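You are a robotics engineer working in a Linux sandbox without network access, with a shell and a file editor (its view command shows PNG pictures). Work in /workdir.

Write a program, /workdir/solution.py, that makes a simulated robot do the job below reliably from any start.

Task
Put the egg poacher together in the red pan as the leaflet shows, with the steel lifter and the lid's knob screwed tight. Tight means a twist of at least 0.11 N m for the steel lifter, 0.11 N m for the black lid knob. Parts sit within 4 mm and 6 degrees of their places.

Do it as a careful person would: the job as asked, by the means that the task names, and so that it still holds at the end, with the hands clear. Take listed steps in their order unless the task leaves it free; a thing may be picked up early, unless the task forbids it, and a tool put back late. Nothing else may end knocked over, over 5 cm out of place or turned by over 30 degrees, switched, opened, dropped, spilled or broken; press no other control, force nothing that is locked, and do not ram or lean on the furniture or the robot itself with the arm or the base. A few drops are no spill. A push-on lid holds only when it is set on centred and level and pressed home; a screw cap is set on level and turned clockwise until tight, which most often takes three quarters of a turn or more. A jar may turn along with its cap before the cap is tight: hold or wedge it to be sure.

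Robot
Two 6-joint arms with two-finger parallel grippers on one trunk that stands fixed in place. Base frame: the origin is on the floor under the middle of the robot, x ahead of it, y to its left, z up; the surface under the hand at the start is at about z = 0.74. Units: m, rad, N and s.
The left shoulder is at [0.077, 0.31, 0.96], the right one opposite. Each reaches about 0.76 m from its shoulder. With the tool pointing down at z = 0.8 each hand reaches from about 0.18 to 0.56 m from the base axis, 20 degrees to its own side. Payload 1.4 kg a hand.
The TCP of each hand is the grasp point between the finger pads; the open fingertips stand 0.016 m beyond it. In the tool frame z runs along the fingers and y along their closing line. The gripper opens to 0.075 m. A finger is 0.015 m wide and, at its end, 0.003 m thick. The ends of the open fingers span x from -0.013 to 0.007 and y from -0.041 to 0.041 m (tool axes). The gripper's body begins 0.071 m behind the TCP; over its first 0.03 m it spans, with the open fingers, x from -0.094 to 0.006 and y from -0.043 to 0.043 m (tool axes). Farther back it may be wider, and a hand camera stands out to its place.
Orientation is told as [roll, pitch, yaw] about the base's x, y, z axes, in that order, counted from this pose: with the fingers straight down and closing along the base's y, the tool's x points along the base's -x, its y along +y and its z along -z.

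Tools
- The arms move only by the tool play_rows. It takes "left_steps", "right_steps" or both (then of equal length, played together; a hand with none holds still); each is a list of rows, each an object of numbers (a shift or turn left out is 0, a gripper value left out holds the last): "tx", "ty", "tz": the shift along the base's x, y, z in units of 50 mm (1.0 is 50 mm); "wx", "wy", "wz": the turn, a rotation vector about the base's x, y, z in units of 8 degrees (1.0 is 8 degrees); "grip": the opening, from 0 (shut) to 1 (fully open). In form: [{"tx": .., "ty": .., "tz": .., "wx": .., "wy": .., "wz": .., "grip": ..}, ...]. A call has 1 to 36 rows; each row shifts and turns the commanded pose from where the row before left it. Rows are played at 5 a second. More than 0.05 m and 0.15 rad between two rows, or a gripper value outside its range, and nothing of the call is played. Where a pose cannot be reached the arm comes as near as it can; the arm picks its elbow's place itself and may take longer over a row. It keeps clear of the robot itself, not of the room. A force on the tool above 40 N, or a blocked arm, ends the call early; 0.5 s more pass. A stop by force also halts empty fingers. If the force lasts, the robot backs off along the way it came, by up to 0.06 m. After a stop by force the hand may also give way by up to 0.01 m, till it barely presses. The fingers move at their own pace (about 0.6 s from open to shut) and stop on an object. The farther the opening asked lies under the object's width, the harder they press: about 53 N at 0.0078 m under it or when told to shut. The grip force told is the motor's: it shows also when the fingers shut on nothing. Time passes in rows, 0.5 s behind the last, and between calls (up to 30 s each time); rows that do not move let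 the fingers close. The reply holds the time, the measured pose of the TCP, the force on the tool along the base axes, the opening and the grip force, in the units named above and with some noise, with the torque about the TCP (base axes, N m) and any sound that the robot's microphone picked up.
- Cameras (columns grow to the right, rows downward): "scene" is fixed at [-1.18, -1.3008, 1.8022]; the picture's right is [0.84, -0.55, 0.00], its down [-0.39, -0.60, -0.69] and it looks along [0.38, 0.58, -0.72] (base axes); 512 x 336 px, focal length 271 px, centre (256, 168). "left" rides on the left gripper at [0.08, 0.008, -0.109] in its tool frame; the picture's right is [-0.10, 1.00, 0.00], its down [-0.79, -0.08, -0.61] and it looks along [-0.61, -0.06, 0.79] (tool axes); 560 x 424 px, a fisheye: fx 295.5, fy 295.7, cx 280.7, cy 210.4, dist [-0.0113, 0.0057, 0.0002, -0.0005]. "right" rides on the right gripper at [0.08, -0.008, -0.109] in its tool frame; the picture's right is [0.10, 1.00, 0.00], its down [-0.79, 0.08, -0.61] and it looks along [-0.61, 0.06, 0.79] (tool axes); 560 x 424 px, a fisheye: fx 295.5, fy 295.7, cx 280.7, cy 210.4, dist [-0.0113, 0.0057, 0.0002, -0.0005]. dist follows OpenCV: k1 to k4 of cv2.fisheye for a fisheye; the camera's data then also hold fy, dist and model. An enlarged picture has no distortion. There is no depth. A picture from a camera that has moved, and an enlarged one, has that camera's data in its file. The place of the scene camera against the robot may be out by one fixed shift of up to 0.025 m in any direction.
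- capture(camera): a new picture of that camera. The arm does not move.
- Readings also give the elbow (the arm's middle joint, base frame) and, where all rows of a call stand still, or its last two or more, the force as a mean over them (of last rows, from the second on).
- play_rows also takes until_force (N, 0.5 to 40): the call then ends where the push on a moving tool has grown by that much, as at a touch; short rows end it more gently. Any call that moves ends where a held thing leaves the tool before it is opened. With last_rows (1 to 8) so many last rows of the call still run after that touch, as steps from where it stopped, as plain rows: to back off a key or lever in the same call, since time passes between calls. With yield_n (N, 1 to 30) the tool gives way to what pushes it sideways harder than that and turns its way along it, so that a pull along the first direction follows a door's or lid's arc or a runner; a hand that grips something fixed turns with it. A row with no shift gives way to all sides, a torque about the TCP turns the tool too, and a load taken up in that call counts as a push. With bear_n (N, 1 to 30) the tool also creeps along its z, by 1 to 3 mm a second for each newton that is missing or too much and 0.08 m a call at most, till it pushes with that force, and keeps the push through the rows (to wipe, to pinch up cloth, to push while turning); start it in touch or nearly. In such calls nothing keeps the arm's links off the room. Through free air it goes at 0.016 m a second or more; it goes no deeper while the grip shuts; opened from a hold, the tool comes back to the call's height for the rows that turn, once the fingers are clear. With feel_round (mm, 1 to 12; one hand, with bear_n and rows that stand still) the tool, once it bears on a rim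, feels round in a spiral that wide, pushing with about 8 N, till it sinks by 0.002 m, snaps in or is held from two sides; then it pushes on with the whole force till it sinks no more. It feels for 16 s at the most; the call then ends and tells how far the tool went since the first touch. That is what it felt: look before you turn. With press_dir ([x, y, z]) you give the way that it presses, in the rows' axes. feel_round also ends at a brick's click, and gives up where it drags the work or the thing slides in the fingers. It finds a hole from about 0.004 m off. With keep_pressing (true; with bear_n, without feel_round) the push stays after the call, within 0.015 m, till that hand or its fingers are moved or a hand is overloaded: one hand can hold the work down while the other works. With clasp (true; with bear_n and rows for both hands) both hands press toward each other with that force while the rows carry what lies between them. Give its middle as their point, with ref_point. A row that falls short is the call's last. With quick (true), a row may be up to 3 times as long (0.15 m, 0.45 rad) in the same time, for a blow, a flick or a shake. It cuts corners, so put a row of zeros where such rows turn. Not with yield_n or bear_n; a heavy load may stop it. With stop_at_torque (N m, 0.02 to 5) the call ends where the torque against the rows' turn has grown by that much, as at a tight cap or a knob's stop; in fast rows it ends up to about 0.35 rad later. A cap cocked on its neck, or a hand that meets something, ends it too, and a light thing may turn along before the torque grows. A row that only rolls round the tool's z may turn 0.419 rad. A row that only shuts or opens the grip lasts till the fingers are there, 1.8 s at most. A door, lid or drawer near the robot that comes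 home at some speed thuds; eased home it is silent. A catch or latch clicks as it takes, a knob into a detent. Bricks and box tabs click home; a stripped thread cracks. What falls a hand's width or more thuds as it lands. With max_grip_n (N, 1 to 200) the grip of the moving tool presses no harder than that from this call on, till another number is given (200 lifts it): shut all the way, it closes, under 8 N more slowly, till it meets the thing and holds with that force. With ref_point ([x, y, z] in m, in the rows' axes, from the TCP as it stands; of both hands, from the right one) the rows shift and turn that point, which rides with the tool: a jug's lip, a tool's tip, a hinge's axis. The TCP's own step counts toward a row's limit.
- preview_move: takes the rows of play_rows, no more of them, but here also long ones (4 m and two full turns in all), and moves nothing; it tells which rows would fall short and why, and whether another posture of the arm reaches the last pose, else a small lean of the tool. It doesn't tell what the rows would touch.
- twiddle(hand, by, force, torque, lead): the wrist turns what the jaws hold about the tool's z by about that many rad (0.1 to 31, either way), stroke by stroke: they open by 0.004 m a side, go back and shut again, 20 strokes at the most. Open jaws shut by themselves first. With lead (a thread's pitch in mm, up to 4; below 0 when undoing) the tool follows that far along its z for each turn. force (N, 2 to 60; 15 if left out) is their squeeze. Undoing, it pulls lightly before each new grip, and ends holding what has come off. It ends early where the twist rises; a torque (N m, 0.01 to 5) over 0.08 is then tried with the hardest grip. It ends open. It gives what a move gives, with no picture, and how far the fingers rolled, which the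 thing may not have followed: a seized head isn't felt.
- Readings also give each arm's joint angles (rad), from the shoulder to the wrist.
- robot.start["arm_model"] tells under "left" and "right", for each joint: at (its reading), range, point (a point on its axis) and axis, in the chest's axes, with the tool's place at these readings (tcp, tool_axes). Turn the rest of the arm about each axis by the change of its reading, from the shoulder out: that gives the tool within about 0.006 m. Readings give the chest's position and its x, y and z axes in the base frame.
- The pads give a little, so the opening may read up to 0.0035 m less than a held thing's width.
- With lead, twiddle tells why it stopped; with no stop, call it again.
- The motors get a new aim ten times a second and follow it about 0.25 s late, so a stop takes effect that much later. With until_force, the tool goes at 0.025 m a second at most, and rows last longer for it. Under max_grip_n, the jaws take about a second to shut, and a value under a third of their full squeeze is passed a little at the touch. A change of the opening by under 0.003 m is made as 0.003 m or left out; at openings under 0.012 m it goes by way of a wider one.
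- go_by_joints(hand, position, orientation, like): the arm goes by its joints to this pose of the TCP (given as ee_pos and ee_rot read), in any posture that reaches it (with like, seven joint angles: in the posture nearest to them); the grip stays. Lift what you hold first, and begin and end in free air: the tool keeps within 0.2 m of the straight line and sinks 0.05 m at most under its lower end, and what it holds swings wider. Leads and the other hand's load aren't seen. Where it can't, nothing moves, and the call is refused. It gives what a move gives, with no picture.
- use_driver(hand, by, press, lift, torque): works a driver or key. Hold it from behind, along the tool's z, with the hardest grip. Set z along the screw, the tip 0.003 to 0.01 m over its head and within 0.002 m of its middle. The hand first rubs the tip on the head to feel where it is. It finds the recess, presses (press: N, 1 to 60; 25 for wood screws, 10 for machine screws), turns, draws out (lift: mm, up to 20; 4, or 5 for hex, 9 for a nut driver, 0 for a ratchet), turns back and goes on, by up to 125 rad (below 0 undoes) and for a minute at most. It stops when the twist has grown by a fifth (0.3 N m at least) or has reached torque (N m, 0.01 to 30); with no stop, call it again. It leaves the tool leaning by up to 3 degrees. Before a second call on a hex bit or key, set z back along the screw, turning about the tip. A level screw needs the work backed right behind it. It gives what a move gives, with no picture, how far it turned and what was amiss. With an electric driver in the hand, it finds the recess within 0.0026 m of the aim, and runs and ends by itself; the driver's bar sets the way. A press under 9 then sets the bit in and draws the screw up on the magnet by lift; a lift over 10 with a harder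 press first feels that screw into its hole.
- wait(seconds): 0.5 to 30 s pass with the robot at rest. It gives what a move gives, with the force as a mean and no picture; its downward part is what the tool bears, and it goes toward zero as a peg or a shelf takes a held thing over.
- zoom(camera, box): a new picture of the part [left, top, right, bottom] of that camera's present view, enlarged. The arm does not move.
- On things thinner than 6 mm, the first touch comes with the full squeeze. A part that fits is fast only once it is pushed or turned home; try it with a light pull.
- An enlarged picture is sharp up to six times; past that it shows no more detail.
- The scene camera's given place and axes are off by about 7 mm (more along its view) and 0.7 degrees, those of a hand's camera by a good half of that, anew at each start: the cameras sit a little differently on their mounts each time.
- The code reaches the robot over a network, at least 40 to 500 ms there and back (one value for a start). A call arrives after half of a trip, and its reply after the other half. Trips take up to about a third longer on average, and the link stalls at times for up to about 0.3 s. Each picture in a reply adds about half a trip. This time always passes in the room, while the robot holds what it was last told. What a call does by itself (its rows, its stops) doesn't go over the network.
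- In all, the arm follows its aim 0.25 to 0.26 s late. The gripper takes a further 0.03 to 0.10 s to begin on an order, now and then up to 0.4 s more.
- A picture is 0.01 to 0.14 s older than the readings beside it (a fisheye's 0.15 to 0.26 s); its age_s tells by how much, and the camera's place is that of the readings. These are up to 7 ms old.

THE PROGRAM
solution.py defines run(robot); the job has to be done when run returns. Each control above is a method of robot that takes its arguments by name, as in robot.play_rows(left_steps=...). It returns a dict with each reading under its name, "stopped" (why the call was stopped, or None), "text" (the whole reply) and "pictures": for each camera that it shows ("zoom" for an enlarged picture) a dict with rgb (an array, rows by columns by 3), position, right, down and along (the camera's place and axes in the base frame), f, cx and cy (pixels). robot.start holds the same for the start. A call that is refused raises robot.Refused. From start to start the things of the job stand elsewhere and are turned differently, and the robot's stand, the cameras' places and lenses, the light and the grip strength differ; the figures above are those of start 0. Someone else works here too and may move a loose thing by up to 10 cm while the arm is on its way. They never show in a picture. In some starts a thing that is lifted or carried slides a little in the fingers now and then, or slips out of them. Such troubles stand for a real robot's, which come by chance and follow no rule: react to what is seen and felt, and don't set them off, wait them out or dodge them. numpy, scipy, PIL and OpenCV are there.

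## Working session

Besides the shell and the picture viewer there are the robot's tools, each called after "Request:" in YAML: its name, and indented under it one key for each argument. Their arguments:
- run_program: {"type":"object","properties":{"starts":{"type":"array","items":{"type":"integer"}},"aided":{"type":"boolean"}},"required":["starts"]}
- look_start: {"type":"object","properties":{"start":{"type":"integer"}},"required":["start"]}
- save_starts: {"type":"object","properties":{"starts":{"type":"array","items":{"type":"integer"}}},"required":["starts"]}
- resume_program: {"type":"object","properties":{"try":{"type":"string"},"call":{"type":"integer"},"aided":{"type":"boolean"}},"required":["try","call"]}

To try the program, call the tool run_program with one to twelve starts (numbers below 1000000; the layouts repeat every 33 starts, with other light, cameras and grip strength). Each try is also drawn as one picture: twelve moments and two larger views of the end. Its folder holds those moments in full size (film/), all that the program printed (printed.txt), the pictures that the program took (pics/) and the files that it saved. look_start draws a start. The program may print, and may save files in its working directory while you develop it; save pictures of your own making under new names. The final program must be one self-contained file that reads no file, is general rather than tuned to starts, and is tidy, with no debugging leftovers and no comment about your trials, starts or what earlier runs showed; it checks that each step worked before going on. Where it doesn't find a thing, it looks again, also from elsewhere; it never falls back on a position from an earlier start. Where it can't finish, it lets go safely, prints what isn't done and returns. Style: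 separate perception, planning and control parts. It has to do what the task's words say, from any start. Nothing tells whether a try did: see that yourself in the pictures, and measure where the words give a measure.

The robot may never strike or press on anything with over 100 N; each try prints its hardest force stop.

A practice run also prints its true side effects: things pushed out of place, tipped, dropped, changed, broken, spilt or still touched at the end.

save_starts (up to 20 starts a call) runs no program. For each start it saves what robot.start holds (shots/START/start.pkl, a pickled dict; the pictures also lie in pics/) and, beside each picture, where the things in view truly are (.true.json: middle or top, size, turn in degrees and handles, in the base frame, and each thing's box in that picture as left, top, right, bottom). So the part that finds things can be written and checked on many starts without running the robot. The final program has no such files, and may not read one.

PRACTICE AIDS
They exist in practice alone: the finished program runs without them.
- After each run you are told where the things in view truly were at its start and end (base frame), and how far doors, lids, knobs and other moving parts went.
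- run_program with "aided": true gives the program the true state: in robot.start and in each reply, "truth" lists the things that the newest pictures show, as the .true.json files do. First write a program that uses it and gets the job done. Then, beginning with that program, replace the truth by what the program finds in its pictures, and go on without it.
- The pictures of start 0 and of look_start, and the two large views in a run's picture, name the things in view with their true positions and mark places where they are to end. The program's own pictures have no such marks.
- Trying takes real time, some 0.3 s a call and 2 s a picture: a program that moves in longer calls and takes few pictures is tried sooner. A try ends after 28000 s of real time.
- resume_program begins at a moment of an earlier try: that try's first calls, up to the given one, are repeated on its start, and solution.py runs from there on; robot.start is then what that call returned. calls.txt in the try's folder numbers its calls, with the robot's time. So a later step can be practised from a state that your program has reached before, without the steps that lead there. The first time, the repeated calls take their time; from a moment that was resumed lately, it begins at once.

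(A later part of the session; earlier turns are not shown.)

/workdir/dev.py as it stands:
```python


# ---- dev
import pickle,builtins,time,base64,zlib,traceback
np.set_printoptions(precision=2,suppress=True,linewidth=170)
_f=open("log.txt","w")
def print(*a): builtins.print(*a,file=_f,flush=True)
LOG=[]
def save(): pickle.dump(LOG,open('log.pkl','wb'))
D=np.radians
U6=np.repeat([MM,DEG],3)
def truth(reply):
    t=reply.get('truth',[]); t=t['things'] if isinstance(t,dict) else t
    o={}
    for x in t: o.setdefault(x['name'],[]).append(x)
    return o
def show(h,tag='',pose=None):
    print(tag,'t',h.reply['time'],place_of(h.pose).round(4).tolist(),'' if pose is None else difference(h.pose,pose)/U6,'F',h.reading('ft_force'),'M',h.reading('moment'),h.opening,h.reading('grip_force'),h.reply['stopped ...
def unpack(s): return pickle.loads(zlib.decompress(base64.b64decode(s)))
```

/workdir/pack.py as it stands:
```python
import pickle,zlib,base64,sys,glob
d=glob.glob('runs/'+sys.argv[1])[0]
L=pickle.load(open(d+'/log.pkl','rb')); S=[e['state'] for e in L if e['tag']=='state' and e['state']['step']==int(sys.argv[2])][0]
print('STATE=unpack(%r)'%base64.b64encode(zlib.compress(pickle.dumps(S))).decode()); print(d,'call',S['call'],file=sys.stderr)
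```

View /workdir/v/b.png

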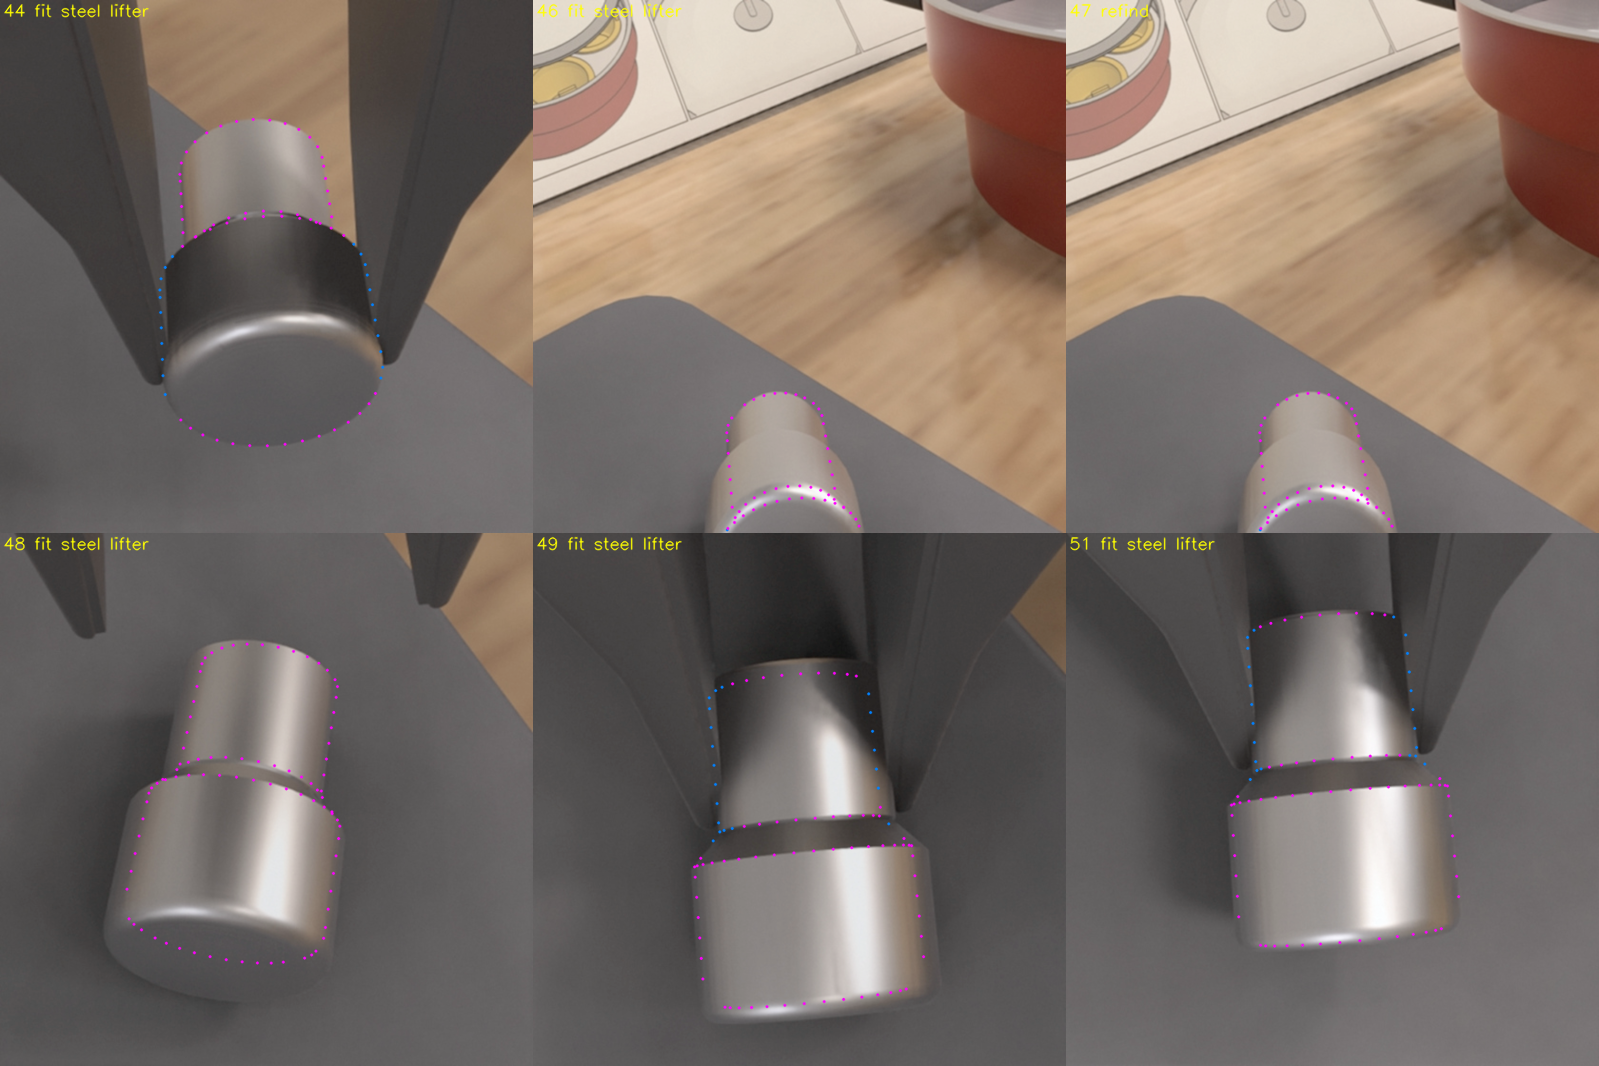

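View /workdir/v/a.png

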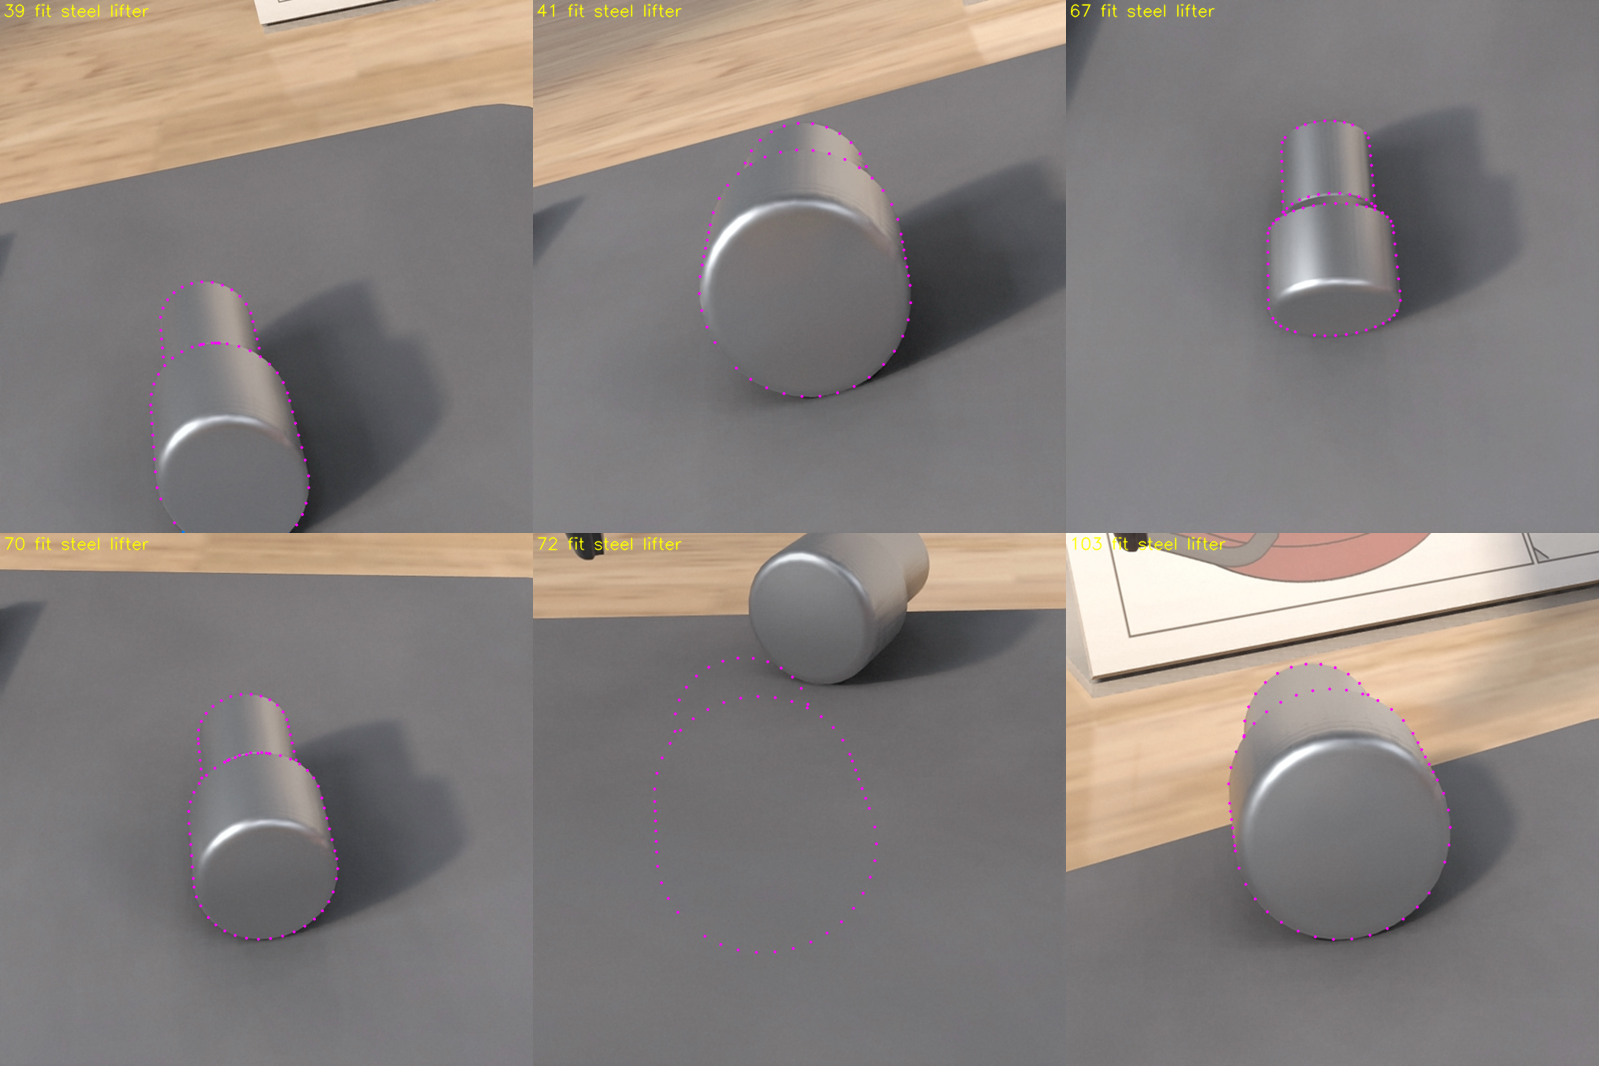

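```bash
cd /workdir && ls && wc -l src/*.py && cat mk.sh && cat e/full.py
```

```text
R.pkl
__pycache__
ba.py
ba2.py
cal0.pkl
cal1.pkl
cal2.pkl
corp.py
cupcases.pkl
cupworlds.pkl
dev.py
e
ed.py
fit.py
fit2.py
kin.py
kin0.py
lg.sh
lib.py
lifterzooms.pkl
log.txt
m.py
mk.sh
mont.py
o1.txt
o2.txt
pack.py
pics
ref.pkl
runs
sh.py
shots
sm.sh
solution.py
src
src_old
src_old2
src_old3
src_old4
src_old5
src_old6
src_old7
src_old8
src_old9
st.sh
start0
t1.py
t10.py
t11.py
t12.py
t13.py
t14.py
t15.py
t16.py
t17.py
t18.py
t19.py
t2.py
t20.py
t21.py
t22.py
t23.py
t24.py
t25.py
t26.py
t27.py
t28.py
t29.py
t3.py
t30.py
t31.py
t32.py
t33.py
t34.py
t35.py
t36.py
t37.py
t38.py
t39.py
t4.py
t40.py
t41.py
t42.py
t43.py
t44.py
t45.py
t46.py
t47.py
t48.py
t49.py
t5.py
t50.py
t51.py
t52.py
t53.py
t54.py
t55.py
t56.py
t57.py
t58.py
t59.py
t6.py
t60.py
t61.py
t62.py
t63.py
t64.py
t65.py
t66.py
t67.py
t68.py
t69.py
t7.py
t70.py
t71.py
t72.py
t73.py
t74.py
t75.py
t76.py
t8.py
t9.py
tab.py
v
   227 src/a_geometry.py
   191 src/b_parts.py
    47 src/b_shapes.py
   318 src/c_view.py
   125 src/d_fit.py
   163 src/e_find.py
   254 src/e_world.py
   380 src/f_plan.py
   157 src/g_control.py
   547 src/h_job.py
  2409 total
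#!/bin/bash
# mk.sh script.py [runglob [checkpoint]] : dev solution
{ cat /workdir/src/*.py /workdir/dev.py; [ -n "$2" ] && python3 /workdir/pack.py $2 $3; cat $1; } > /workdir/solution.py; python3 -m py_compile /workdir/solution.py
CALLS=[0]; LAST={}; JOB=[None]
class Proxy:
    def __init__(s,r): s._r=r
    def __getattr__(s,k):
        a=getattr(s._r,k)
        if k not in ('play_rows','capture','zoom','wait'): return a
        def f(**kw):
            CALLS[0]+=1; r=a(**kw)
            if 'time' in r: LAST['t']=r['time']
            if r.get('truth') and k!='play_rows': LAST['truth']=truth(r); LAST.setdefault('all',{}).update({k:v for k,v in truth(r).items() if k!='poaching cup' or len(v)==4})
            if r.get('stopped') and 'torque grew' not in r['stopped']: print(T(),'STOPPED',r['stopped'][:200])
            x=[l for l in r.get('text','').split('\n') if re.search('sound|heard|thud|click|crack|out of reach',l)]
            if x: print('   TEXT',str(x)[:250])
            return r
        return f
import re
NAMES={'pan':'red poacher pan','cup':'poaching cup','lid knob':'black lid knob'}
def true_of(thing,pose):
    c=thing.shape.centre(pose); xs=LAST.get('truth',{}).get(NAMES.get(thing.shape.name,thing.shape.name),[])
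    if not xs: return ''
    x=min(xs,key=lambda x:length(c-x['centre']))
    return 'true %s y%.0f t%.0f err %s'%(x['centre'],x['yaw'],x['tilt'],((c-x['centre'])/MM).round(1))
def brief(t): return 'None' if t.pose is None else '%s y%.0f t%.0f'%(t.centre.round(3).tolist(),yaw_of(t.pose)/DEG,tilt(t.pose)/DEG)
def keep(view,tag,items=(),**k):
    p=dict(view.picture); p['rgb']=cv2.imencode('.jpg',p['rgb'],[1,97,cv2.IMWRITE_JPEG_SAMPLING_FACTOR,cv2.IMWRITE_JPEG_SAMPLING_FACTOR_444])[1]
    LOG.append(dict(tag=tag,pic=p,side=view.side,opening=view.opening,pose=view.pose,items=list(items),**k)); return len(LOG)-1
def snap(W): return [t.pose for t in W.things]
def wrapm(cls,name,after=None,before=None):
    f=getattr(cls,name)
    def g(s,*a,**k):
        if before: before(s,*a,**k)
        r=f(s,*a,**k)
        if after: after(s,r,*a,**k)
        return r
    setattr(cls,name,g)
def T(): return '[%d %.0fs]'%(CALLS[0],LAST.get('t',0))
def _measure(W,r,thing,view,spread):
    n=keep(view,'fit '+thing.shape.name,[(thing.shape.name,r[0])],world=snap(W),thing=W.things.index(thing),spread=spread,truth=LAST.get('truth'))
    print('    #%d'%n,'held' if spread is HELD else 'fit',thing.shape.name,'s%.2f'%r[1],'LOOSE %.2f'%LAST['s']*int(r[1]!=LAST['s']),'moved',(difference(r[0],thing.pose)/U6).round(1),'y%.1f t%.1f'%(yaw_of(r[0])/DEG,tilt(r[0])/DEG),true_of(thing,r[0]))
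wrapm(World,'measure',_measure)
def _fit(W,r,thing,views,spread,pose=None):
    LAST['s']=r[1]
    if len(views)!=1: print('    refit',thing.shape.name,len(views),round(r[1],2))
    elif views[0].lens is not None: print('    watch',thing.shape.name,round(r[1],2))
wrapm(World,'fit',_fit)
def _refind(W,r,thing,close):
    n=keep(close,'refind',[(thing.shape.name,thing.pose)],world=snap(W),thing=W.things.index(thing),truth=LAST.get('truth'))
    print('    #%d refind'%n,thing.shape.name,'s%.2f'%r,brief(thing),true_of(thing,thing.pose))
wrapm(World,'refind',_refind)
wrapm(World,'doubted',lambda W,r,v,*b:keep(v,'wide',[(t.shape.name,t.pose) for t in W.known() if t.shape is not LEAFLET],world=snap(W)))
wrapm(World,'search',lambda W,r,t,*a:print('  search',t.shape.name,'s%.2f'%r,brief(t),len(t.candidates),'cpu %.0f'%time.process_time()))
def _views(W,views,*a):
    n=len(LOG)
    for v in views: keep(v,'survey' if not any(e['tag']=='mapped' for e in LOG) else 'resurvey',group=n)
    LOG.append(dict(tag='cal',models={s:(m.given_mount,m.errors) for s,m in JOB[0].models.items()})); LOG.append(dict(tag='mapped',world=snap(W),state=state(JOB[0]),truth=dict(LAST.get('all',{})))); save()
wrapm(World,'map_all',before=_views); wrapm(World,'update',before=_views)
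def ginfo(shape,grip,g): return 'grip%d pitch %.0f'%(GRIPS[shape].index(grip),np.arctan2(-g[2,0],-g[2,2])/DEG)
wrapm(Planner,'placing',lambda P,r,side,grip,held,*a:print('  placing','goal' if r[0] in P.goals else 'stop','fall'*(r[0].fall>0),place_of(r[0].pose).round(3).tolist(),'tilt %.0f'%(tilt(r[0].pose)/DEG),'q',P.rater.models[side].joints(r[1])))
wrapm(Job,'pick_up',lambda J,r,P:print('  picked',J.load.hand.side,ginfo(P.shape,J.load.grip,inverse(J.load.held)),'w',J.load.hand.opening,'F',J.load.hand.reading('ft_force'),'q',J.load.hand.q),lambda J,P:print(T(),'PICK',P.shape.name,brief(P.thing),'cost %.1f'%P.grasp()[0]))
wrapm(Job,'look_at',lambda J,r,t:print('  look_at',t.shape.name,r.side,place_of(r.pose).round(3).tolist(),'q',r.q))
wrapm(Hand,'drag',lambda h,r,p:print('  DRAGGED',(difference(h.pose,p)/U6).round(1),'F',h.force))
wrapm(Job,'let_go',before=lambda J:print('  LET GO'))
wrapm(Hand,'approach',lambda h,r,poses,**k:print('    approached',(difference(h.pose,poses[-1])/U6).round(1),'F',h.force.round(1)))
wrapm(Hand,'touch_down',lambda h,r,p:print('    down %.1f'%(r/MM),(difference(h.pose,p)/U6).round(1),'F',h.force.round(1)))
wrapm(Job,'misfit',lambda J,r,h,t,p:print('  MISFIT',t.shape.name,(r/U6).round(1)))
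def _follow(h,r,path,*a,**k):
    if 'stop_at_torque' in k: print('    stroke',r,'yaw %.0f -> %.0f'%(yaw_of(h.model.tool(path[0]))/DEG,yaw_of(h.pose)/DEG),'F',h.reading('ft_force'),'Mz',h.reading('moment')[2],'w',h.opening)
wrapm(Hand,'follow',_follow)
def state(J):
    W=J.world; i=W.things.index
    return dict(models={s:(m.given_mount,m.errors) for s,m in J.models.items()},poses=snap(W),former=[t.former for t in W.things],asm={i(t):p for t,p in W.assembly.items()},maps=[np.packbits(m) for m in (W.table,W.cloth,W.rack)],active=J.active and J.active.side,lens={s:{k:v for k,v in h.lens.picture.items() if k!='rgb'} for s,h in J.hands.items()},
        flags=(J.calibrated,J.squared,J.cups_checked,[i(t) for t in J.tight],J.mishaps),load=J.load and (J.load.hand.side,i(J.load.thing),GRIPS[J.load.thing.shape].index(J.load.grip),J.load.held))
STEP=[0]
class Until(BaseException): pass
_take=Job.take_step
def take_step(J):
    if STEP[0]>=globals().get('UNTIL',99) or not J.mishaps and J.to_do()[0][0] in globals().get('STOP_AT',()): raise Until()
    if J.calibrated: LOG.append(dict(tag='state',state=dict(state(J),step=STEP[0],call=CALLS[0])))
    print(T(),'STEP',STEP[0],J.to_do()[0][0],'m%d'%J.mishaps,'cpu %.0f'%time.process_time(),'mem %d'%(resource.getrusage(0).ru_maxrss/1024)); save(); STEP[0]+=1
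    try: _take(J)
    except Mishap: raise
    except Exception: print('EXC',traceback.format_exc()); raise
Job.take_step=take_step
import resource
_Job=Job
def Job(robot):
    if 'STATE' in globals():
        S=STATE; STEP[0]=S['step']; CALLS[0]=S['call']
        for s in SIDES: robot.start.setdefault('pictures',{})[s]=dict(S['lens'][s],rgb=np.zeros((424,560,3),np.uint8))
    J=JOB[0]=_Job(robot); W=J.world
    if 'STATE' in globals():
        for s,h in J.hands.items(): h.model=ArmModel(s,*S['models'][s])
        for t,p,f in zip(W.things,S['poses'],S.get('former',[None]*12)): t.pose=p; t.former=f
        W.assembly={W.things[k]:p for k,p in S['asm'].items()}; J.active=J.hands.get(S['active'])
        W.table,W.cloth,W.rack=(np.unpackbits(m)[:W.table.size].reshape(W.table.shape)>0 for m in S['maps'])
        J.calibrated,J.squared,J.cups_checked,tight,J.mishaps=S.get('flags') or (True,S['step']>3,False,[11]*(S['step']>2),0); J.tight={W.things[k] for k in tight}
        if S.get('load'): s,k,g,held=S['load']; J.load=Load(J.hands[s],GRIPS[W.things[k].shape][g],W.things[k],held)
        LOG.append(dict(tag='cal',models=S['models'])); LOG.append(dict(tag='mapped',world=snap(W)))
    return J
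_run=run
def run(robot):
    try: _run(Proxy(robot))
    except Until: pass
    except Exception: print('EXC',traceback.format_exc())
    print(T(),'END cpu %.0f'%time.process_time(),'mem %d'%(resource.getrusage(0).ru_maxrss/1024)); save()
```

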